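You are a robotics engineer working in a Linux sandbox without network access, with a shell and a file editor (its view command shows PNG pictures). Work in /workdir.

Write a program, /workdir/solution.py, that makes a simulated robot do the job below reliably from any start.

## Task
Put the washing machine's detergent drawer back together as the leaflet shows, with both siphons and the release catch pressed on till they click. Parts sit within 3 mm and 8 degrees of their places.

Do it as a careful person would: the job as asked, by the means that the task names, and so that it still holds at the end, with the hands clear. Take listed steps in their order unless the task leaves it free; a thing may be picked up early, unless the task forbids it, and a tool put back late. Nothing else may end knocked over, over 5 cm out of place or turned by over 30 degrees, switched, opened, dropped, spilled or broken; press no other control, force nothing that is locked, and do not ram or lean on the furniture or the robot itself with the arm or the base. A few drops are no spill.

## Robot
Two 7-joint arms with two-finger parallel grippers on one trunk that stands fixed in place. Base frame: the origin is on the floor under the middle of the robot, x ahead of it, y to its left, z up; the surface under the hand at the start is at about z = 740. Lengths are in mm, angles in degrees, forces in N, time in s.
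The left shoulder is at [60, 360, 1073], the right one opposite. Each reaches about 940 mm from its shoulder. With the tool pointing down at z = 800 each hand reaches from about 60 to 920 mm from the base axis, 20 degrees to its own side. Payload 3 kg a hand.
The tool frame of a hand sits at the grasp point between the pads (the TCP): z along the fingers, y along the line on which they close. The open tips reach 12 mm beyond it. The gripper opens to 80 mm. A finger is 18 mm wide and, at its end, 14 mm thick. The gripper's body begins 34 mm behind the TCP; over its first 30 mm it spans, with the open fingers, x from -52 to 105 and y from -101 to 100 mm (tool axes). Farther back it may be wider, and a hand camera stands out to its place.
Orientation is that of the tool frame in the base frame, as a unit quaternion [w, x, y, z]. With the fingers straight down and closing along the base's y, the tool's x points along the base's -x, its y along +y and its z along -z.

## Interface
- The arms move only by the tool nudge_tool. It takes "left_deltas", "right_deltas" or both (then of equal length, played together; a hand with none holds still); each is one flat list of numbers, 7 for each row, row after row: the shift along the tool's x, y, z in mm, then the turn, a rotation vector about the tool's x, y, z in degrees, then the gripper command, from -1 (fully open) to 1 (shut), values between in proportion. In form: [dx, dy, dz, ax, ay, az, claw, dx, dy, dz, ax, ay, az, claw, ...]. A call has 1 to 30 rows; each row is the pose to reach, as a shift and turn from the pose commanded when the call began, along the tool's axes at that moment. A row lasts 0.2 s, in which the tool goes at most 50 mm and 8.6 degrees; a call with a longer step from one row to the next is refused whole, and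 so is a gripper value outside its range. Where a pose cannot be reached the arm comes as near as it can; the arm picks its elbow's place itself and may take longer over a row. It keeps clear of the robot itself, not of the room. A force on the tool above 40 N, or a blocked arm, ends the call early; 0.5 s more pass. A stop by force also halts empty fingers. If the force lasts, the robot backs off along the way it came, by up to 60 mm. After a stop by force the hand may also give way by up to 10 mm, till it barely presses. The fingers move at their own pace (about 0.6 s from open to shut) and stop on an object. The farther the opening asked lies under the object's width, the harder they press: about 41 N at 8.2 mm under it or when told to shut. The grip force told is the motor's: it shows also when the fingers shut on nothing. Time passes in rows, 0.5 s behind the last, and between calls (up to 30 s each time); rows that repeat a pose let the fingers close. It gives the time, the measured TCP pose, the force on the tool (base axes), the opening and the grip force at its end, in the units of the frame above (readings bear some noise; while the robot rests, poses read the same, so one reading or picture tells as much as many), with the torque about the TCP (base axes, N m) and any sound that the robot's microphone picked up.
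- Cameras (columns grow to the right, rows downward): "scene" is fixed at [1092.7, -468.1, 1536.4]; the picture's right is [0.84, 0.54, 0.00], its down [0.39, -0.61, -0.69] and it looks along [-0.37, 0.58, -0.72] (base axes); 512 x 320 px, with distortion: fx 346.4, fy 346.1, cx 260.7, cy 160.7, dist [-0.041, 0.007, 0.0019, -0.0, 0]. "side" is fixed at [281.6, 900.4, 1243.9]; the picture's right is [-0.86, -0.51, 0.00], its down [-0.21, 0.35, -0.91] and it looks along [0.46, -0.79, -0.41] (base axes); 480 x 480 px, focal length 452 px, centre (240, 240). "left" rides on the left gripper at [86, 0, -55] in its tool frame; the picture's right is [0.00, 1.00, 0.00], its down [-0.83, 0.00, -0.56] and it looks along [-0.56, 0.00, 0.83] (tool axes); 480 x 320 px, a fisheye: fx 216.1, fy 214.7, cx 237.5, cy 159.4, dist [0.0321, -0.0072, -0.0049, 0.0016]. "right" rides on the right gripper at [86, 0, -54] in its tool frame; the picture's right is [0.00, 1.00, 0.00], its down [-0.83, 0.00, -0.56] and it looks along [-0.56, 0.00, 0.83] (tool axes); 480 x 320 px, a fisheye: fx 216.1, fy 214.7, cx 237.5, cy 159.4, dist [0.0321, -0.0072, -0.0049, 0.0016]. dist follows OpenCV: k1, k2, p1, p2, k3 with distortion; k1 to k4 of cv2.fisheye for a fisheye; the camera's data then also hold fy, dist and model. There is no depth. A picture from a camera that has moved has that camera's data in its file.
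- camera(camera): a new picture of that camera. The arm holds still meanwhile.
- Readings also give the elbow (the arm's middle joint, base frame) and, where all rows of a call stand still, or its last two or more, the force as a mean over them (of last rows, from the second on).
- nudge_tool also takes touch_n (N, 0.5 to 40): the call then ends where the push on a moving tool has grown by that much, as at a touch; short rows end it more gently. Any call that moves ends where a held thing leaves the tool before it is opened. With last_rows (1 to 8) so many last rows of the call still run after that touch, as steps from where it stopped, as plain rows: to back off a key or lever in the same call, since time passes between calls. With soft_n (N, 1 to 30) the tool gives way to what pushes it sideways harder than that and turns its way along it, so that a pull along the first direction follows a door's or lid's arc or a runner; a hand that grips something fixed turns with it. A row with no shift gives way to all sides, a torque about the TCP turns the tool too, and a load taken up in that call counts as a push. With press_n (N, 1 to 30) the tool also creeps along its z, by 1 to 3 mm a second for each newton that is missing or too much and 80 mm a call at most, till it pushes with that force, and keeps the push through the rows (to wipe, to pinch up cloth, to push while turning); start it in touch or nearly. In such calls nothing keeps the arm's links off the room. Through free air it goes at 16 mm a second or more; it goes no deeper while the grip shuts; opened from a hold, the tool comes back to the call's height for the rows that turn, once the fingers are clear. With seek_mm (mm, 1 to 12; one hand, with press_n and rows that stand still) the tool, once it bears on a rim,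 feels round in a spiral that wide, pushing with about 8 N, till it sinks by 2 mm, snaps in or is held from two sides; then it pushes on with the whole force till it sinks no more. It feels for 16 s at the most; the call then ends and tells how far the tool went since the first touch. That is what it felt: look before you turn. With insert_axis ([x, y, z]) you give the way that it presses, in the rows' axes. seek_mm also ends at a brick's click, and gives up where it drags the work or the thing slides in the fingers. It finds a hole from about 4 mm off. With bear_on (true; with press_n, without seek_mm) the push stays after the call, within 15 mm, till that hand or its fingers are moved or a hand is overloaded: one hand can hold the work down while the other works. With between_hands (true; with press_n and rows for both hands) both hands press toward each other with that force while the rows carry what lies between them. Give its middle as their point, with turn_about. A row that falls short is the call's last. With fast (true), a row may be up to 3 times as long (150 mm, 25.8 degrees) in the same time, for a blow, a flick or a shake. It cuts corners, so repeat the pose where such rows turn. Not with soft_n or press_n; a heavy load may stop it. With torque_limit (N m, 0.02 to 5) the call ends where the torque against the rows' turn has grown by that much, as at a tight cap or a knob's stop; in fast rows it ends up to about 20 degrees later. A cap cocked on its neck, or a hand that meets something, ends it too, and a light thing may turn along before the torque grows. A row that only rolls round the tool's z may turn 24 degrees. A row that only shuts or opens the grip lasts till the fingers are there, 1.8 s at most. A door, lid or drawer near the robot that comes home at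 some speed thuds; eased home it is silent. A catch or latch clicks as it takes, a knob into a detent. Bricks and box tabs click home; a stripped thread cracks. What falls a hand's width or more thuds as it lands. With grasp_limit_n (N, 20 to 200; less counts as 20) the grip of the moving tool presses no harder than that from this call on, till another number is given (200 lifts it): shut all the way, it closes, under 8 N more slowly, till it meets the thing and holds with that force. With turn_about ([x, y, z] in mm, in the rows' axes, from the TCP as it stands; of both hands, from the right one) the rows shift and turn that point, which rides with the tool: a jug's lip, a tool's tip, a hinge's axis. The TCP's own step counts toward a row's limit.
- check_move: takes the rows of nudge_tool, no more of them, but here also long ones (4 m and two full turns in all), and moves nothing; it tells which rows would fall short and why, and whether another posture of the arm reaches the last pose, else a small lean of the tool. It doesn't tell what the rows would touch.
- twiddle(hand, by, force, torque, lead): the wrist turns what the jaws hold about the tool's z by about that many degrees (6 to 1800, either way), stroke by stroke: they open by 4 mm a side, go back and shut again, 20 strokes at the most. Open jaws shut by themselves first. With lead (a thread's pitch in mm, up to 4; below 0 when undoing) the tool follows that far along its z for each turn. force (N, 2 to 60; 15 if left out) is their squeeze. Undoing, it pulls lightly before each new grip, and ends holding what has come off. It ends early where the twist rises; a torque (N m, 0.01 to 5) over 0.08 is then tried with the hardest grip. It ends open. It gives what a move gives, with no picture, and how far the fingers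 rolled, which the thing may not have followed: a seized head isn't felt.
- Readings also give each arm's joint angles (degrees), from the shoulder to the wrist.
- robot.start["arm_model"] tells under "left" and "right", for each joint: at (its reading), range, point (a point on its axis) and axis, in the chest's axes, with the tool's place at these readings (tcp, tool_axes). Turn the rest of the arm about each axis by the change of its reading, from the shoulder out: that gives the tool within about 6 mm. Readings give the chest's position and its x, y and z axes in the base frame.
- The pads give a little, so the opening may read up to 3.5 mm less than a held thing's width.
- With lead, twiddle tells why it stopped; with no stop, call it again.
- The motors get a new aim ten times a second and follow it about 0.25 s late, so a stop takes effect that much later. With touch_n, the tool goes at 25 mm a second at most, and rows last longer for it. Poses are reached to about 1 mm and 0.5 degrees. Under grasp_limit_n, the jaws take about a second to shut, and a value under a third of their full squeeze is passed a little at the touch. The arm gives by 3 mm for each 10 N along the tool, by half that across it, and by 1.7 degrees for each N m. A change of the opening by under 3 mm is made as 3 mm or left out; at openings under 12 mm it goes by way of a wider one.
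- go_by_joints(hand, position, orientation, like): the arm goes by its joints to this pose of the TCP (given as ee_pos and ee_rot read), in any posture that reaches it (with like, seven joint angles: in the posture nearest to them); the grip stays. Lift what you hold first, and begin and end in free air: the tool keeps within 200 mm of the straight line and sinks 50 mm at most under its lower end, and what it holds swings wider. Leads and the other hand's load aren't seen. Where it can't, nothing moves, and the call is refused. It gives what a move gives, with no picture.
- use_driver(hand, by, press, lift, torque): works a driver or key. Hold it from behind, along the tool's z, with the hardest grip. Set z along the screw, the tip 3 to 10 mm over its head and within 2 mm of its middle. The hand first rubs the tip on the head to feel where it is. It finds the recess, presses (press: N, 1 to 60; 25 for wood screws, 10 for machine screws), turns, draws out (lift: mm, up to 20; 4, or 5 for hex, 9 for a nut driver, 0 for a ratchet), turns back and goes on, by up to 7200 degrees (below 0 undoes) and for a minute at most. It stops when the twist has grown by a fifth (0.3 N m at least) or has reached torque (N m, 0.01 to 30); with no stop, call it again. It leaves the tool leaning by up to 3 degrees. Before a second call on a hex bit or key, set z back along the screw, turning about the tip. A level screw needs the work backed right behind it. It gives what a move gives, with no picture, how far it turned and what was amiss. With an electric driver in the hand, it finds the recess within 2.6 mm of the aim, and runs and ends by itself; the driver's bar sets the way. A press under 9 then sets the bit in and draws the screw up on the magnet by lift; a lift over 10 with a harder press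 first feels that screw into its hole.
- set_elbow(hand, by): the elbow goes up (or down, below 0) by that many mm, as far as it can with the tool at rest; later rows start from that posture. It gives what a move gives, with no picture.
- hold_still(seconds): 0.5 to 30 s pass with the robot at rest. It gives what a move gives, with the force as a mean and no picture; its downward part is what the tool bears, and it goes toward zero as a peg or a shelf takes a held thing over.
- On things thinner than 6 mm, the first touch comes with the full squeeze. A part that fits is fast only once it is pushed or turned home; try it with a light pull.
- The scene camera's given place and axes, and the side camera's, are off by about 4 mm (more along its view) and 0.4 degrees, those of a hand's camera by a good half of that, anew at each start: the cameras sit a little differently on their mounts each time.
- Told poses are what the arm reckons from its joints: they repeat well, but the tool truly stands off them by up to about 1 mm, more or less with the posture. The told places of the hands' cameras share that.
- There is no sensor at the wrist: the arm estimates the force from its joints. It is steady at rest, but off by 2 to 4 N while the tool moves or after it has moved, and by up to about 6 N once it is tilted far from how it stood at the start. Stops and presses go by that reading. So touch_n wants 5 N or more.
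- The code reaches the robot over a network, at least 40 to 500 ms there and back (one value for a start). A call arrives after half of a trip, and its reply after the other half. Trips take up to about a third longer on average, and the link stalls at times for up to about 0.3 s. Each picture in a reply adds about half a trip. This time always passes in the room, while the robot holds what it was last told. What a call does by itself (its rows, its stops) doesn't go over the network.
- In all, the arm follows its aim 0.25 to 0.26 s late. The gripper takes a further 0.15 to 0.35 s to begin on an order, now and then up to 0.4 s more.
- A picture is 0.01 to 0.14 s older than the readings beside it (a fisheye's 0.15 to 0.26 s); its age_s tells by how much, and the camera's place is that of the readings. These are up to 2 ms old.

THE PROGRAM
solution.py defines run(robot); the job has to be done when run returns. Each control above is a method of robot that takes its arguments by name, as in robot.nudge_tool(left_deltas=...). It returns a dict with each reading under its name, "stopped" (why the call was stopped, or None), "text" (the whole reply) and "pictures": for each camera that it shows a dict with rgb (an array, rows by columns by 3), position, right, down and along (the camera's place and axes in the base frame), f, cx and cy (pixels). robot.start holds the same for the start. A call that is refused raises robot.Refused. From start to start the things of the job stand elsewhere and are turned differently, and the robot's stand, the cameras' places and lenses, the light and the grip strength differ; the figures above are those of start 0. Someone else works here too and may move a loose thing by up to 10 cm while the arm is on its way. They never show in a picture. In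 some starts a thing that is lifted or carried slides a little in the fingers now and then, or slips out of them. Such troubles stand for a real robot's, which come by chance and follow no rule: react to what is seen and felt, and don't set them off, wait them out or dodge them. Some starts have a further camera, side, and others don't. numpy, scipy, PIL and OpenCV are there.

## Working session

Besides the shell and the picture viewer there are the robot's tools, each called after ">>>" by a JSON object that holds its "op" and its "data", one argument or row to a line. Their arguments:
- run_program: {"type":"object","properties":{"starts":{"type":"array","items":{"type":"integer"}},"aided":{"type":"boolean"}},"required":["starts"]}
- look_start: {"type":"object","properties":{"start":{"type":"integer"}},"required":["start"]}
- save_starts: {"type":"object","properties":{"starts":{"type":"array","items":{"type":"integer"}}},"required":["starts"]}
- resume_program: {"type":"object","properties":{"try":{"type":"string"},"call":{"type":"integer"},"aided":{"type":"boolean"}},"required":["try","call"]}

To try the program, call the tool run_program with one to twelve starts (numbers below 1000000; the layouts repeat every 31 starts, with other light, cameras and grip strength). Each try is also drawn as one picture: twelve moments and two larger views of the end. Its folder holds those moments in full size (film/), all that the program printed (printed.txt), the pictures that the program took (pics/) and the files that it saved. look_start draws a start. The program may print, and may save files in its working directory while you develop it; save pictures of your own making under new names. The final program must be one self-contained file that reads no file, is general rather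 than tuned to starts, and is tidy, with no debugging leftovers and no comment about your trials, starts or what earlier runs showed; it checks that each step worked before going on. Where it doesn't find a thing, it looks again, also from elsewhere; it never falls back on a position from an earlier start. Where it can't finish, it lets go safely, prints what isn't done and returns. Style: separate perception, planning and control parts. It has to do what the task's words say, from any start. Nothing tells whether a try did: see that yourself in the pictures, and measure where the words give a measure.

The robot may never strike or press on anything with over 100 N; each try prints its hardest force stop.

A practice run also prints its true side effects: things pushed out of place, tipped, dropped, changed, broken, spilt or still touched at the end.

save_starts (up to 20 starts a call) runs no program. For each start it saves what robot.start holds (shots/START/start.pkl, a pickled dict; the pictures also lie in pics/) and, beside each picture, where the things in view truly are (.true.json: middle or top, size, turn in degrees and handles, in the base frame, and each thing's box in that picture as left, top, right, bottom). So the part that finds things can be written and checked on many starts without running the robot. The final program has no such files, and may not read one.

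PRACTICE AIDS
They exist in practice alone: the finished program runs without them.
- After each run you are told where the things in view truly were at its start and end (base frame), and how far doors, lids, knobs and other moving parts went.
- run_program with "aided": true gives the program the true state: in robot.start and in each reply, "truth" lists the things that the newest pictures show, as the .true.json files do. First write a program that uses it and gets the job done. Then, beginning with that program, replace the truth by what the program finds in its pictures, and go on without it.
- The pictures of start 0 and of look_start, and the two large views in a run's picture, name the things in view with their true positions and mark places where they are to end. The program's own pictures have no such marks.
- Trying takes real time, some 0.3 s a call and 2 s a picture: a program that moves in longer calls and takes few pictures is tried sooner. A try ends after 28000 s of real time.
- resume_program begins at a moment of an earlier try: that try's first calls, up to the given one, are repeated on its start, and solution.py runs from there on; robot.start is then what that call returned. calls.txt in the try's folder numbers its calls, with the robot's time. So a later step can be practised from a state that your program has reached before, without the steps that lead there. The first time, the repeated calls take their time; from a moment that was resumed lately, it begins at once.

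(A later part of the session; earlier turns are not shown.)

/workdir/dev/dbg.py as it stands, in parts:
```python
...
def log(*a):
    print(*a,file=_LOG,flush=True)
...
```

View /workdir/tmp/a.png

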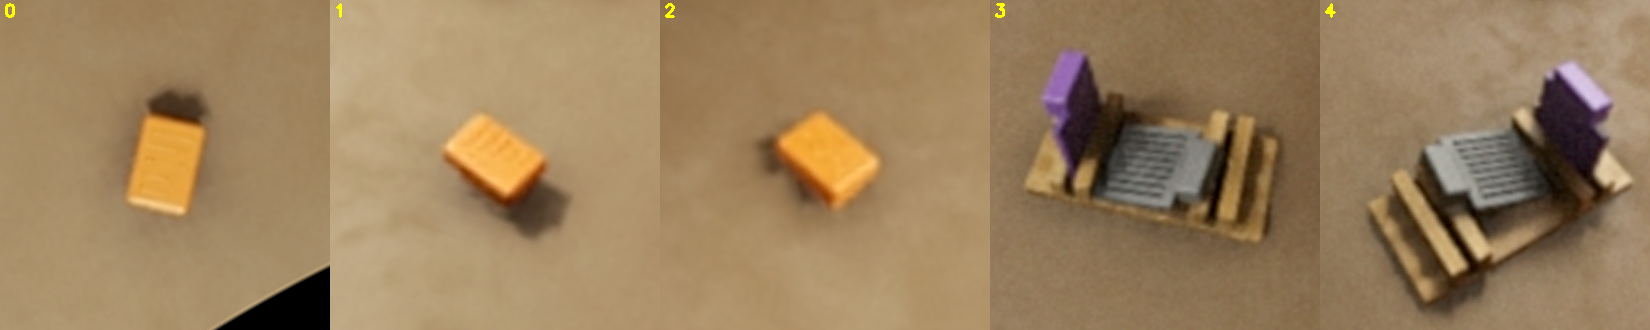

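```bash
cd /workdir && cat > dev/stats.py <<'E'
import sys,glob,re,collections,numpy as np
np.set_printoptions(suppress=True,precision=1,linewidth=200)
R=collections.defaultdict(list)
for pat in sys.argv[1:]:
  for f in sorted(glob.glob(f'/workdir/runs/{pat}*/log.txt')):
    n=0; st=f.split('start')[1].split('/')[0]
    for l in open(f):
        if l.startswith('== insert'): n=0
        if l.startswith('== line_up'): n+=1
        m=re.match(r'-- push_home .* -> (\w+) \(([-\d.]+)\)',l)
        if m: felt,h=m[1],float(m[2])
        m=re.match(r'-- misfit \((.*?) \(v\d+ v\d+\)\) -> (None|\(([\d.]+) ([\d.]+)\)) \(\((.*?)\) \(\(([\d.]+)',l)
        if m and n:
            q=[float(x) for x in m[5].split()]
            R[m[1]].append((st,n-1,felt,h,float(m[3] or 99),float(m[4] or 99),float(m[6]),q[0]-max(q[2:]))); n=0
for k,v in R.items():
    a=np.array([x[3:] for x in v])
    print(k,len(v),'pokes',[(x[0],x[1]) for x in v if x[1]>1],'unfelt',[x[0] for x in v if x[2]!='True'],'h',a[:,0].min(),a[:,0].max(),'mis',np.sort(a[:,1])[-3:],np.sort(a[:,2])[-2:],'q',np.sort(a[:,3])[:2].tolist(),'lead',np.sort(a[:,4])[:2].round(2).tolist())
E
python dev/stats.py 014; cat > dev/score.py <<'E'
"""score: end poses relative to the shell, from the last truths that the aided run saw"""
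import sys,glob,re
for pat in sys.argv[1:]:
  for f in sorted(glob.glob(f'/workdir/runs/{pat}*/log.txt')):
    t=open(f).read(); F=[abs(float(x)) for m in re.findall(r' F \[(.*?)\]',t) for x in m.split(',')]
    print(f.split('/')[-2],'maxF',max(F),'stops',len(re.findall('stopped',t)),'setbacks',t.count('!! SETBACK'),re.findall(r'cpu ([\d]+)',t))
E
python dev/score.py 014; ls runs/014_start62 | grep -v "snap_\|call_\|state_"; grep -h "^-- gauge" runs/014_start6[2-7]/log.txt | awk 'NR%9==0' | sed 's/  */ /g; s/-- gauge (Hold//; s/ -> True//' | cut -c1-290
```

```text
blue siphon 11 pokes [] unfelt [] h -1.74 1.05 mis [1.3 1.3 1.5] [0.4 0.4] q [0.43, 0.44] lead [0.18, 0.19]
green siphon 9 pokes [] unfelt [] h -1.22 0.84 mis [0.9 1.1 1.2] [0.3 0.4] q [0.35, 0.44] lead [0.11, 0.13]
cover 9 pokes [('73', 2)] unfelt [] h 0.65 1.64 mis [1.7 1.8 1.9] [0.5 0.6] q [0.6, 0.63] lead [0.32, 0.33]
release catch 8 pokes [] unfelt [] h -1.58 0.41 mis [1.4 1.7 2.1] [1.2 1.2] q [0.41, 0.58] lead [0.15, 0.17]
sieve 7 pokes [] unfelt [] h 0.48 1.66 mis [1.1 1.5 2.5] [0.6 0.6] q [0.38, 0.39] lead [-0.01, 0.03]
gate 7 pokes [] unfelt [] h -0.62 1.26 mis [1.2 1.7 2. ] [0.5 0.5] q [0.47, 0.53] lead [0.13, 0.13]
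basket 7 pokes [] unfelt [] h 0.17 1.69 mis [1.  1.2 1.3] [0.8 1.1] q [0.55, 0.58] lead [0.11, 0.11]
front panel 9 pokes [('62', 3), ('63', 8), ('65', 3), ('66', 8), ('67', 6), ('69', 2), ('69', 2), ('72', 8)] unfelt ['62', '63', '69'] h 0.64 3.1 mis [2.  2.  2.1] [1.2 1.3] q [0.41, 0.45] lead [0.03, 0.11]
014_start62 maxF 21.7 stops 0 setbacks 2 ['86']
014_start63 maxF 21.5 stops 0 setbacks 0 ['72']
014_start64 maxF 10.2 stops 1 setbacks 14 ['33']
014_start65 maxF 19.8 stops 0 setbacks 1 ['62']
014_start66 maxF 21.8 stops 0 setbacks 0 ['67']
014_start67 maxF 23.6 stops 0 setbacks 1 ['83']
014_start68 maxF 15.6 stops 2 setbacks 16 ['74']
014_start69 maxF 19.7 stops 1 setbacks 1 ['88']
014_start70 maxF 14.6 stops 0 setbacks 15 ['38']
014_start71 maxF 25.0 stops 0 setbacks 14 ['34']
014_start72 maxF 19.4 stops 0 setbacks 0 ['65']
014_start73 maxF 18.1 stops 1 setbacks 14 ['51']
calls.txt
film
film.png
log.txt
pics
printed.txt
solution.py
(right green siphon w19) (v48 v49)) ((0.66 0.66) ((0.66 66 [-0.3 -0. 0.5 0. -0.4 -0. ] [0.5 0.2 0.3 0.4 1.3 0.5]) (0.68 1611 [-0.6 0.8 -0.1 0.1 -0.2 -0. ] [0.1 0.1 0.1 0.1 0.1 0. ]) [ 0.8 -0.1 -0.8 0. -0. 0. ])) [524.8 16.5 785.1 y-22.4 t0.6] err [-1.04 0.42 -0.38] tilt 0 0.4s
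(right gate w12) (v82 v83)) ((0.75 0.75) ((0.75 176 [-0. 0.2 0.4 -0.3 0.2 0.3] [0.4 0.2 0.3 0.3 0.6 0.4]) (0.71 1014 [-0.2 -0.6 -0.6 0.1 -0. 0. ] [0.2 0.2 0.2 0.1 0.1 0.1]) [ 0.7 -0.1 -0.4 -0. 0. 0. ])) [565.5 -18.2 786.0 y-112.1 t0.4] err [-0.7 -0.06 -0.54] tilt 0 0.6s
(left blue siphon w19) (v22 v23)) ((0.56 0.57) ((0.55 89 [ 0. -0.1 0. 0.1 0.2 0. ] [0.5 0.2 0.4 0.4 1.3 0.5]) (0.68 1729 [ 1.1 0.2 -0.1 -0.1 0.1 -0.1] [0.1 0.1 0.1 0.1 0.1 0. ]) [-0. -1.2 -0.5 0. -0.1 -0. ])) [485.2 -66.5 785.3 y175.8 t0.5] err [ 1.19 0.62 -0.18] tilt 0 0.4s
(right sieve w12) (v59 v60)) ((0.57 0.57) ((0.57 201 [-0.6 0. -0.3 0.4 -0.9 0.1] [0.4 0.2 0.4 0.2 0.6 0.4]) (0.72 926 [ 0.2 -0.1 -0.5 -0. 0.1 -0. ] [0.1 0.1 0.2 0.1 0.1 0.1]) [ 0.1 -0.2 0. 0. 0. 0. ])) [524.0 -227.5 797.4 y-94.4 t1.0] err [ 0.62 -0.24 -0.14] tilt 1 0.5s
(right front panel w16) (v89 v90)) ((0.51 0.52) ((0.51 325 [-0. 0.2 -0.3 0.2 0.5 -0.1] [0.4 0.1 0.5 0.3 0.3 0.1]) (0.65 424 [-0.1 0.1 -0.5 0. 0.1 -0. ] [0.1 0.3 0.3 0.1 0.1 0.1]) [ 0.7 -0. 0.5 0. 0. -0. ])) [488.5 -6.2 784.5 y-94.4 t0.6] err [ 0.9 0.46 -0.53] tilt 1 0.6s
(left shell w3) (v15)) ((0.71 0.71) ((0.71 613 [-0. 0.5 0.3 -0.1 -0.1 -0.3] [0. 0.1 0.1 0. 0.1 0. ]))) [519.8 19.8 744.8 y89.8 t0.2] err [ 0.78 0.73 -0.26] tilt 0 0.3s
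(right release catch w26) (v53 v54)) ((0.51 0.52) ((0.50 137 [ 0.1 -0. 0.3 -0. -0.7 0. ] [0.4 0.2 0.3 0.4 0.6 0.5]) (0.55 909 [ 0.3 -0.3 1.4 -0. 0.1 0.4] [0.2 0.1 0.2 0.1 0.1 0.1]) [-0.2 -0.1 1.1 0. 0.1 -0.1])) [519.7 118.5 797.5 y89.9 t0.7] err [-0.29 -0.6 -0.52] tilt 0 0.5s
(left front panel w16) (v87 v88)) ((0.45 0.46) ((0.45 296 [-0. -0. 0.3 -0. -0.1 0. ] [0.4 0.1 0.5 0.4 0.3 0.1]) (0.63 443 [ 0. 0.3 -0.3 0. -0.2 0. ] [0.1 0.4 0.3 0.2 0.2 0.1]) [-0.2 0.6 -0.3 -0. -0. 0. ])) [519.1 -108.0 785.4 y88.8 t0.1] err [-0.97 0.5 -0.62] tilt 0 0.5s
(right green siphon w19) (v36 v37)) ((0.55 0.55) ((0.56 85 [ 0. 0. -0.2 -0. -0.1 -0. ] [0.5 0.2 0.3 0.4 1.2 0.5]) (0.64 1504 [ 0.1 -0.2 0.4 0. -0.1 -0. ] [0.1 0.1 0.1 0. 0.1 0. ]) [ 0.5 -0.4 -0.2 -0. -0. -0. ])) [459.9 76.6 774.3 y-178.0 t0.2] err [-1.08 0.58 -0.24] tilt 0 0.4s
(left basket w12) (v74 v75)) ((0.56 0.57) ((0.59 541 [ 0.1 -0.5 -0.8 0. -0.3 -0.4] [0.2 0.1 0.2 0.2 0.3 0.2]) (0.58 543 [-1. -0.2 -0.1 0.2 0.1 -0.1] [0.2 0.2 0.2 0.1 0.1 0.1]) [ 0.9 0.8 -0.5 -0. 0. -0. ])) [416.2 -21.8 799.0 y92.5 t0.4] err [-0.63 0.16 0.47] tilt 0 0.7s
(left front panel w16) (v96 v97)) ((0.51 0.51) ((0.52 318 [-0.5 -0.2 0.2 -0. 0.2 -0.1] [0.3 0.1 0.6 0.4 0.3 0.1]) (0.61 425 [-0.2 0. 0.1 -0. -0.1 0. ] [0.1 0.4 0.3 0.2 0.2 0.1]) [ 0.1 0.6 -0.3 -0. 0. -0. ])) [466.7 -72.8 784.0 y91.7 t0.3] err [-0.45 -0.25 -0.04] tilt 0 0.5s
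(right green siphon w19) (v46 v47)) ((0.66 0.65) ((0.67 82 [-0.2 0.2 0.2 -0.2 -0.1 0. ] [0.6 0.2 0.4 0.4 1.2 0.5]) (0.70 1601 [-0.5 -0.1 -0.7 -0.1 -0. 0. ] [0.1 0.1 0.1 0.1 0.1 0. ]) [-0.1 -0.1 -0.6 0. -0. 0. ])) [551.8 -10.9 785.4 y-135.6 t0.2] err [-0.18 0.06 -1.12] tilt 0 0.4s
(right gate w12) (v80 v81)) ((0.63 0.63) ((0.63 190 [ 0.3 0. 0.4 -0. 0.1 -0. ] [0.6 0.1 0.3 0.2 0.9 0.4]) (0.70 990 [-0.3 -0.1 -0.5 -0.1 -0.1 0. ] [0.1 0.2 0.2 0.1 0.1 0.1]) [-0.6 -0.6 -0.3 0. 0. 0. ])) [505.2 -35.0 785.3 y-45.3 t0.2] err [-0.85 -0.1 -0.2 ] tilt 0 0.5s
(left front panel w16) (v106 v107)) ((0.52 0.52) ((0.50 430 [-0.2 -0.1 0.2 0.2 -0. -0.1] [0.3 0.1 0.4 0.3 0.2 0.1]) (0.79 559 [ 0. 0. -0.3 -0.1 -0. 0. ] [0.2 0.2 0.2 0.1 0.1 0.1]) [ 0.5 -0.4 -0.8 -0. 0. -0. ])) [448.4 94.5 783.7 y-45.1 t0.0] err [ 0.41 -0.42 -1.32] tilt 2 0.6s
```

```bash
cd /workdir && wc -l src/*.py dev/*.py && cat src/00_geometry.py src/10_things.py
```

```text
   237 src/00_geometry.py
   160 src/10_things.py
   197 src/20_perception.py
   183 src/25_search.py
   140 src/27_scene.py
    90 src/30_kinematics.py
   265 src/40_planner.py
   105 src/50_rig.py
   309 src/60_job.py
    55 dev/base.py
    34 dev/cam.py
    35 dev/dbg.py
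    24 dev/e1.py
    34 dev/e2.py
    67 dev/e3.py
    18 dev/e4.py
    13 dev/e5.py
    51 dev/hooks.py
     6 dev/lay.py
   109 dev/lib.py
    56 dev/mock.py
    35 dev/pl.py
     6 dev/score.py
    36 dev/show.py
    18 dev/stats.py
    10 dev/t1.py
     9 dev/t10.py
     9 dev/t11.py
    17 dev/t12.py
    10 dev/t13.py
     7 dev/t14.py
     8 dev/t15.py
     9 dev/t16.py
    24 dev/t17.py
     9 dev/t18.py
    12 dev/t19.py
    31 dev/t2.py
    10 dev/t20.py
    10 dev/t21.py
     7 dev/t22.py
    22 dev/t23.py
    19 dev/t24.py
    13 dev/t25.py
    21 dev/t26.py
    10 dev/t27.py
    52 dev/t28.py
     9 dev/t29.py
    12 dev/t3.py
    17 dev/t4.py
    19 dev/t5.py
     7 dev/t6.py
    31 dev/t7.py
    21 dev/t8.py
    19 dev/t9.py
     6 dev/truth.py
     5 dev/v.py
  2748 total
"""Puts a washing machine's detergent drawer together, in the order of its leaflet.

Lengths are in mm, angles in degrees and forces in N; a pose is a 4 x 4 matrix.
The file has five parts: geometry, the things of the job, perception, planning and control.
"""
import itertools
from dataclasses import dataclass

import cv2
import numpy as np
from scipy.spatial.transform import Rotation

cv2.setNumThreads(1)

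# ======================================================================================
# Geometry
# ======================================================================================

X, Y, Z = np.eye(3)


def unit(v):
    v = np.asarray(v, float)
    return v / (np.linalg.norm(v, axis=-1, keepdims=True) + 1e-12)


def frame(rotation=np.eye(3), position=(0, 0, 0)):
    pose = np.eye(4)
    pose[:3, :3], pose[:3, 3] = rotation, position
    return pose


def shift(*offset):
    return frame(position=np.ravel(offset))


def turn(axis, angle=1.0):
    return frame(cv2.Rodrigues(np.radians(angle) * np.asarray(axis, float))[0])


def twist(delta):
    """The pose for a shift and a rotation vector."""
    return shift(delta[:3]) @ turn(delta[3:])


def untwist(pose):
    return np.r_[pose[:3, 3], Rotation.from_matrix(pose[:3, :3]).as_rotvec(degrees=True)]


def inverse(pose):
    return frame(pose[:3, :3].T, -pose[:3, :3].T @ pose[:3, 3])


def apply(pose, points):
    return np.asarray(points, float) @ pose[:3, :3].T + pose[:3, 3]


def apart(a, b):
    """The distance and the angle between two poses."""
    delta = untwist(inverse(a) @ b)
    return np.linalg.norm(delta[:3]), np.linalg.norm(delta[3:])


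def between(a, b, share):
    return a @ twist(share * untwist(inverse(a) @ b))


def raised(pose, height):
    return shift(0, 0, height) @ pose


def heading(vector):
    return np.degrees(np.arctan2(vector[1], vector[0]))


def wrap(angle):
    return (angle + 180) % 360 - 180


class Shape:
    """A rigid union of boxes (x0, x1, y0, y1, z0, z1, fillet) and upright cylinders
    (x, y, radius, z0, z1, bore at the bottom, bore at the top, fillet at the top)."""

    def __init__(self, boxes=(), cylinders=(), marks=(), spacing=None):
        self.boxes = np.array([(*b, 0)[:7] for b in boxes], float).reshape(-1, 7)
        self.cylinders = np.array([(*c, 0, 0, 0)[:8] for c in cylinders], float).reshape(-1, 8)
        x, y, r, z0, z1 = self.cylinders.T[:5]
        self.low = np.vstack([self.boxes[:, 0:6:2], np.c_[x - r, y - r, z0]])
        self.high = np.vstack([self.boxes[:, 1:6:2], np.c_[x + r, y + r, z1]])
        self.middle = (self.low.min(0) + self.high.max(0)) / 2
        self.size = self.high.max(0) - self.low.min(0)
        self.radius = np.linalg.norm(self.size) / 2
        self.hulls = [np.array(list(itertools.product(*zip(b[0:6:2], b[1:6:2])))) for b in self.boxes]
        self.hulls += [np.vstack([(x, y, z) + r * circle(16) for z in (z0, z1)])
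                       for x, y, r, z0, z1 in self.cylinders[:, :5]]
        self.corners = np.vstack(self.hulls)
        if spacing:
            self._sample_edges(spacing, marks)

    def _sample_edges(self, spacing, marks):
        """Points on the convex edges: centre of the fillet, tangent, both faces' normals, fillet, owner."""
        rows = []

        def add(points, tangent, first, second, fillet, owner):
            points = np.atleast_2d(points)
            vectors = [np.broadcast_to(v, points.shape) for v in (tangent, first, second)]
            rows.append(np.c_[points, *vectors, np.tile([fillet, owner], (len(points), 1))])

        def spread(start, end):
            count = max(1, round((end - start) / spacing))
            return start + (end - start) * (np.arange(count)[:, None] + 0.5) / count

        axes = np.eye(3)
        for owner, box in enumerate(self.boxes):
            low, high = box[0:6:2] + box[6], box[1:6:2] - box[6]
            for i, s, t in itertools.product(range(3), (-1, 1), (-1, 1)):
                j, k = (i + 1) % 3, (i + 2) % 3
                foot = axes[j] * (high if s > 0 else low)[j] + axes[k] * (high if t > 0 else low)[k]
                add(foot + axes[i] * spread(low[i], high[i]), axes[i], s * axes[j], t * axes[k], box[6], owner)
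        for owner, (x, y, r, z0, z1, below, above, fillet) in enumerate(self.cylinders, len(self.boxes)):
            rims = (r, z0, 1, -Z, 0), (r - fillet, z1 - fillet, 1, Z, fillet), (below, z0, 0, -Z, 0), (above, z1, 0, Z, 0)
            for radius, z, outer, face, rounding in rims:
                if radius:
                    out = circle(max(12, round(2 * np.pi * radius / spacing)))
                    add((x, y, z) + radius * out, np.cross(Z, out), face, out if outer else face, rounding, owner)
            for sign in (-1, 1):
                add((x, y, 0) + Z * spread(z0, z1 - fillet), sign * Z, 0, 0, r, owner)
        edges = np.vstack(rows)
        first, second = edges[:, 6:9], edges[:, 9:12]
        corner = edges[:, :3] + edges[:, 12:13] * (first + second)
        covered = sum(self._contains(corner + k * (first - second), edges[:, 13]) for k in (-0.3, 0.3))
        rows = [edges[(covered == 0) | ~first.any(1)]]
        for start, end, normal in marks:
            way = np.subtract(end, start)
            add(start + unit(way) * spread(0, np.linalg.norm(way)), unit(way), normal, normal, 0, -1)
        self.edges = np.vstack(rows)

    def _contains(self, points, owners):
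        inside = ((points[:, None] > self.low) & (points[:, None] < self.high)).all(2)
        radial = np.linalg.norm(points[:, None, :2] - self.cylinders[:, :2], axis=2)
        inside[:, len(self.boxes):] &= radial < self.cylinders[:, 2]
        return (inside & (owners[:, None] != np.arange(inside.shape[1]))).any(1)

    def hides(self, points, eye, margin, owners=None):
        """Which points the shape, grown by margin, hides from the eye."""
        way = eye - points + 1e-9
        along = (((self.middle - points) * way).sum(1) / (way ** 2).sum(1)).clip(0, 1)
        near = np.linalg.norm(points + along[:, None] * way - self.middle, axis=1) < self.radius + 2 * abs(margin)
        points, way = points[near], way[near, None]
        a, b = (self.low - margin - points[:, None]) / way, (self.high + margin - points[:, None]) / way
        enter, leave = np.minimum(a, b).max(2), np.maximum(a, b).min(2)
        n = len(self.boxes)
        offset, flat = points[:, None, :2] - self.cylinders[:, :2], way[..., :2]
        speed = (flat ** 2).sum(2)
        nearest = -(offset * flat).sum(2) / speed
        half = nearest ** 2 - ((offset ** 2).sum(2) - (self.cylinders[:, 2] + margin) ** 2) / speed
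        half = np.sqrt(np.maximum(half, 0))
        enter[:, n:], leave[:, n:] = np.maximum(enter[:, n:], nearest - half), np.minimum(leave[:, n:], nearest + half)
        hit = (enter < leave) & (leave > 0) & (leave < 1)
        if owners is not None:
            hit &= owners[near, None] != np.arange(hit.shape[1])
        near[near] = hit.any(1)
        return near

    def outline(self, eye):
        """The edge points seen from the eye, with their tangents, the directions across them
        (outward at a contour), whether they lie on a contour, and their rows in self.edges."""
        core, tangent, first, second = np.split(self.edges[:, :12], 4, axis=1)
        sight = unit(eye - core)
        facing = np.c_[(first * sight).sum(1), (second * sight).sum(1)] > 0
        across = np.cross(tangent, sight)
        seen = (facing.any(1) | ~first.any(1)) & (np.linalg.norm(across, axis=1) > 0.3)
        across = unit(across) * np.where((across * (first + second)).sum(1, keepdims=True) < 0, -1, 1)
        contour = ~facing.all(1)
        points = core + self.edges[:, 12:13] * np.where(contour[:, None], across, unit(first + second))
        index = np.flatnonzero(seen)
        index = index[~self.hides(points[index], eye, -0.2, self.edges[index, 13])]
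        return points[index], tangent[index], across[index], contour[index], index

    def blocks(self, poses):
        """The bounding boxes of the primitives at one or many poses."""
        return Blocks.at(poses, (self.low + self.high) / 2, (self.high - self.low) / 2)


@dataclass
class Blocks:
    """Oriented boxes: centres (..., n, 3), axes (..., n, 3, 3) and half sizes (n, 3)."""
    centres: np.ndarray
    axes: np.ndarray
    halves: np.ndarray

    @staticmethod
    def at(poses, centres, halves):
        rotations = np.repeat(poses[..., None, :3, :3], len(halves), axis=-3)
        return Blocks(np.einsum("...nij,...nj->...ni", rotations, centres) + poses[..., None, :3, 3], rotations, halves)

    @staticmethod
    def join(many):
        return Blocks(np.concatenate([b.centres for b in many], -2), np.concatenate([b.axes for b in many], -3),
                      np.concatenate([b.halves for b in many]))

    def __getitem__(self, placings):
        return Blocks(self.centres[placings], self.axes[placings], self.halves)

    def lowest(self):
        return self.centres[..., 2] - (np.abs(self.axes[..., 2, :]) * self.halves).sum(-1)

    def gaps(self, fixed, most=40.0):
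        """For each box of each of many placings, a lower bound of its distance to the fixed boxes."""
        offsets = fixed.centres - self.centres[:, :, None]
        reach = np.linalg.norm(self.halves, axis=1)[:, None] + np.linalg.norm(fixed.halves, axis=1) + most
        p, i, j = np.nonzero((offsets ** 2).sum(-1) < reach ** 2)
        a, b = self.axes[p, i].transpose(0, 2, 1), fixed.axes[j].transpose(0, 2, 1)
        crossed = np.cross(a[:, :, None], b[:, None]).reshape(-1, 9, 3)
        directions = unit(np.concatenate([a, b, crossed], 1))
        gap = np.abs(directions @ offsets[p, i, j][:, :, None])[..., 0]
        for axes, halves in ((self.axes[p, i], self.halves[i]), (fixed.axes[j], fixed.halves[j])):
            gap -= (np.abs(directions @ axes) * halves[:, None]).sum(2)
        result = np.full(self.centres.shape[:2], float(most))
        np.minimum.at(result, (p, i), gap.max(1))
        return result


def unhidden(points, eye, solids, margin):
    """Which points none of the solids (shape, pose, ...) hides from the eye."""
    seen = np.ones(len(points), bool)
    for shape, pose, *_ in solids:
        back = inverse(pose)
        seen[seen] = ~shape.hides(apply(back, points[seen]), apply(back, eye), margin)
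    return seen


def circle(count):
    angles = np.arange(count) * 2 * np.pi / count
    return np.c_[np.cos(angles), np.sin(angles), np.zeros(count)]


# ======================================================================================
# The things of the job
# ======================================================================================

HANDS = ("left", "right")
WIDEST = 80.0
TABLE = 740.0
DOWN = turn(Y, 180)
HALF_TURN = turn(Z, 180)


def opposite(hand):
    return HANDS[1 - HANDS.index(hand)]


def mirrored(x0, x1, y0, y1, *rest):
    """A box and its mirror image across y = 0."""
    return [(x0, x1, y0, y1, *rest), (x0, x1, -y1, -y0, *rest)]


def guide(x, y):
    """The four ribs that guide a plate across the channel with its middle at y."""
    return [(x + dx - 1.9, x + dx + 1.9, y + dy - 2.5, y + dy + 2.5, 3, 38.5) for dx in (-4.7, 4.7) for dy in (-20.5, 20.5)]


SHELL = Shape(
    [(-120, 120, -75, 75, 0, 3), (-120, -117, -75, 75, 3, 40), *mirrored(-117, 120, 72, 75, 3, 40),
     *mirrored(-117, 120, 23, 26, 3, 40), (-30, -27, -23, 23, 3, 40), (60, 63, -23, 23, 3, 40),
     (-46, -43, 26, 72, 3, 40), (117, 120, -72, 72, 3, 10), *guide(0, -49), *guide(85, 49),
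     (85, 103, -4, 4, 3, 40), (-126, -120, -30, 30, 0, 40), (-132, -126, -38, 38, 0, 40)],
    [(-73.5, 0, 5, 3, 28), (16.5, 0, 5, 3, 28), (-73.5, 0, 15, 3, 4), (16.5, 0, 15, 3, 4)], spacing=4)
SIPHON = Shape(cylinders=[(0, 0, 9.5, 0, 29, 5.5, 0, 2)], spacing=1.5)
COVER = Shape([(-88.5, 88.5, -26, 26, 7, 9), *mirrored(-86, -2.7, 20, 22, 0, 7), *mirrored(2.7, 86, 20, 22, 0, 7)],
              [(x, 0, 15.5, 9, 20, 0, 11.5) for x in (-45, 45)], spacing=3)
CATCH = Shape([(-19, 19, -13, 13, 14, 22, 2), (-13, 13, -8, 8, 0, 14)], spacing=1.5)
PLATE = Shape([(-2, 2, -22.5, 22.5, 0, 43), (-6, 6, -16, 16, 43, 57, 1.5)], spacing=2)
BASKET = Shape([(-34.5, 34.5, -22, 22, 0, 2), *mirrored(-34.5, 34.5, 19.5, 22, 2, 34),
                (-34.5, -32, -19.5, 19.5, 2, 34), (32, 34.5, -19.5, 19.5, 2, 34), (-1.5, 1.5, -19.5, 19.5, 2, 39),
                (-6, 6, -16, 16, 39, 55, 1.5)], spacing=2)
PANEL = Shape([(-16, 0, -85, 85, 0, 66, 3), (0, 13, -45, 45, 40, 44), *mirrored(0, 13, 39, 45, 0, 40),
               *mirrored(8, 13, 32, 39, 0, 40)],
              marks=[((-16.5, -35, z), (-16.5, 35, z), -X) for z in (10, 31)], spacing=3)
BLOCK = Shape([(-60, 60, -30, 30, 0, 6), *[(x - 4, x + 4, -30, 30, 6, 20) for x in (-42, -28, 28, 42)]], spacing=3)
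SLOT_FLOOR = 6.0
DRAWER = Shape([(-150, 120, -85, 85, 0, 66)])
WALL = Shape([(-500, 1500, -50, 50, 0, 2000)])
DISC = Shape(cylinders=[(0, 0, 15, 0, 0.3)])
LEAFLET_FOOT = Shape([(0, 280, -212, 212, 0, 1)])
LEAFLET_FACE = Shape([(-0.5, 0.5, -210, 210, 0, 297)], spacing=6)
LEAFLET_BOARD = Shape([(-3, 30, -215, 215, 0, 302)])
LEAFLET_LEAN = turn(Y, 30)

# The edges of a fully open finger and of the gripper's body that the hand's own camera shows, in the tool's frame.
FINGER_EDGES = np.array([((7.8, 49.7, -3.6), (7.8, 49.7, 9.4)), ((7.8, 54.9, -3.6), (7.8, 54.9, 9.4)),
                         ((7.8, 42, 10.1), (7.8, 54, 10.1)), ((7.8, 56.9, -6.15), (7.8, 66, -19.65)),
                         ((7.8, 49.25, -6.65), (7.8, 57.8, -19.65)), ((7.8, 67.2, -22.6), (7.8, 67.2, -30.6)),
                         ((5.8, 48.7, -5.05), (-9.2, 48.7, -5.05)), ((19.8, 1, -36), (19.8, 60, -36))])
OPEN_FINGERS = Shape([(0, 1, 0, 1, -100, -99)], spacing=1.5,
                     marks=[(*ends, unit(X - Z)) for side in (1, -1) for ends in FINGER_EDGES * (1, side, 1)])
FINGER_BOXES = 6
PLAY = 5.5


def gripper(opening, travel=0.0):
    """The hand in its tool frame, fingers first; each finger is thickened by the travel that it may make outward."""
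    inner, outer = opening / 2, opening / 2 + travel
    return Shape([*mirrored(-9, 9, inner, outer + 14, -5, 12), *mirrored(-10, 10, inner + 8, outer + 20, -14, -5),
                  *mirrored(-11, 11, inner + 11, outer + 26, -34, -14), (-21, 21, -103, 103, -100, -34),
                  (-52, -21, -17, 17, -84, -43), (73, 97, -15, 15, -80, -48), (97, 106, -15, 15, -83, -58),
                  (21, 73, -5, 5, -97, -65), (-68, 46, -78, 46, -155, -100), (-48, 48, -48, 48, -250, -155)])


def hand_blocks(tools, widths):
    """The room that the hand takes at each tool pose while it closes on a thing of that width, or lets it go."""
    shape = gripper(2, PLAY - 1)
    centres = (shape.low + shape.high) / 2
    outward = Y * np.sign(centres[:, 1:2]) * (np.arange(len(centres)) < FINGER_BOXES)[:, None]
    return Blocks.at(tools, centres + outward * np.reshape(widths, (-1, 1, 1)) / 2, (shape.high - shape.low) / 2)


@dataclass
class Grasps:
    """Tool poses in a thing's frame, with the width between the pads and a cost for each."""
    tools: np.ndarray
    widths: np.ndarray
    costs: np.ndarray

    @staticmethod
    def around(shape, pinches):
        """All ways to lay the pads on the pinches (point, closing axis, width, cost) that keep the hand off the shape."""
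        rows = []
        for point, axis, width, cost in pinches:
            forward = X if axis is Z else -Z
            for sign, angle, depth in itertools.product((1, -1), range(0, 360, 10), (3.5, 6, 8.2, 9.6)):
                axes = np.column_stack([np.cross(sign * axis, forward), sign * axis, forward])
                tool = frame(axes, point) @ turn(Y, angle) @ shift(0, 0, -depth)
                rows.append((tool, width, cost + 0.04 * (depth - 3.5) ** 2))
        tools, widths, costs = map(np.array, zip(*rows))
        free = hand_blocks(tools, widths).gaps(shape.blocks(np.eye(4)), 2).min(1) > 0.6
        return Grasps(tools[free], widths[free], costs[free])


class Thing:
    """Something on the table.

    downs are the directions in its own frame that may point down while it rests, and it looks the same
    after a turn by 360 / fold about its z. A part also has pinches, a seat in the shell's frame,
    and the height over that seat at which it enters its guides. Not every part stands safely on its own.
    Where there is a reversal, it leads to a pose that looks much alike; facing is the evidence against that pose."""

    def __init__(self, name, shape, tint, downs=(-Z,), fold=1, pinches=(), seat=None, entry=0.0, clicks=False, stands=True,
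                 reversal=None):
        self.name, self.shape, self.tint, self.fold = name, shape, tint, fold
        self.entry, self.clicks, self.stands, self.reversal = entry, clicks, stands, reversal
        self.seat = seat and shift(seat)
        self.twins = [turn(Z, 360 * k / fold) for k in range(fold)]
        self.rests = [self._resting(unit(down)) for down in downs]
        self.grasps = Grasps.around(shape, pinches) if pinches else None
        self.pose, self.facing = None, 0.0

    def _resting(self, down):
        """Its pose on a level plane, with its middle over the origin."""
        axis = unit(np.cross(down, -Z)) if abs(down[2]) < 0.999 else Y
        pose = turn(axis, np.degrees(np.arccos(-down[2])))
        middle = apply(pose, self.shape.middle)
        return shift(-middle[0], -middle[1], -apply(pose, self.shape.corners)[:, 2].min()) @ pose

    @property
    def middle(self):
        return apply(self.pose, self.shape.middle)


def siphon(colour, x):
    pinches = [((0, 0, z), Y, 19, cost) for z, cost in ((14.5, 0.2), (19, 0), (23.5, 0.4))] + [((0, 0, 14.5), Z, 29, 3)]
    return Thing(f"{colour} siphon", SIPHON, colour, (X, -Z, Z), 8, pinches, (x, 0, 4), 24, clicks=True,
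                 reversal=shift(0, 0, 29) @ turn(Y, 180))


def plate(name, tint, seat):
    pinches = [((0, 0, 50), X, 12, 0), ((0, 0, 50), Y, 32, 2)]
    return Thing(name, PLATE, tint, (-Z, (1, 0, -0.093)), 2, pinches, seat, 37, stands=False)


def catalogue():
    """The shell, the parts in the leaflet's order, the plates' block and the leaflet."""
    walls = [((x, y, 33), Y, 3, 1 + abs(x) / 60) for x in (-95, -58, 40) for y in (-24.5, 24.5)]
    shell = Thing("shell", SHELL, "pale", pinches=[((-28.5, 0, 33), X, 3, 0), ((61.5, 0, 33), X, 3, 1.5), *walls])
    cover = Thing("cover", COVER, "sky", (-Z, Z), 2,
                  [((45, 0, 16), axis, 31, 0) for axis in circle(8)[:4]] + [((0, 0, 8), Y, 52, 3)], (-28.5, 0, 33), 7)
    catch = Thing("release catch", CATCH, "orange", (-Z, Z, (0, 1, -0.3), (1, 0, -0.35)), 2,
                  [((0, 0, 19.4), Y, 26, 0), ((0, 0, 20), X, 38, 1)], (94, 0, 28), 12, clicks=True)
    basket = Thing("basket", BASKET, "yellow", (-Z, X, Y, (21, 0, 28.5)), 2,
                   [((0, 0, 47), X, 12, 0), ((0, 0, 47), Y, 32, 1), ((0, 0, 22), Y, 44, 3)], (-81.5, 49, 3), 37)
    panel = Thing("front panel", PANEL, "pale", (-Z, -X, X), 1,
                  [((-8, y, 55), X, 16, abs(y) / 20) for y in (-60, -30, 0, 30, 60)], (-133.3, 0, 0), 40)
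    parts = [siphon("blue", -73.5), siphon("green", 16.5), cover, catch, plate("sieve", "pale", (85, 49, 3)),
             plate("gate", "purple", (0, -49, 3)), basket, panel]
    return shell, parts, Thing("block", BLOCK, "wood", fold=2), Thing("leaflet", LEAFLET_FOOT, "pale")
```

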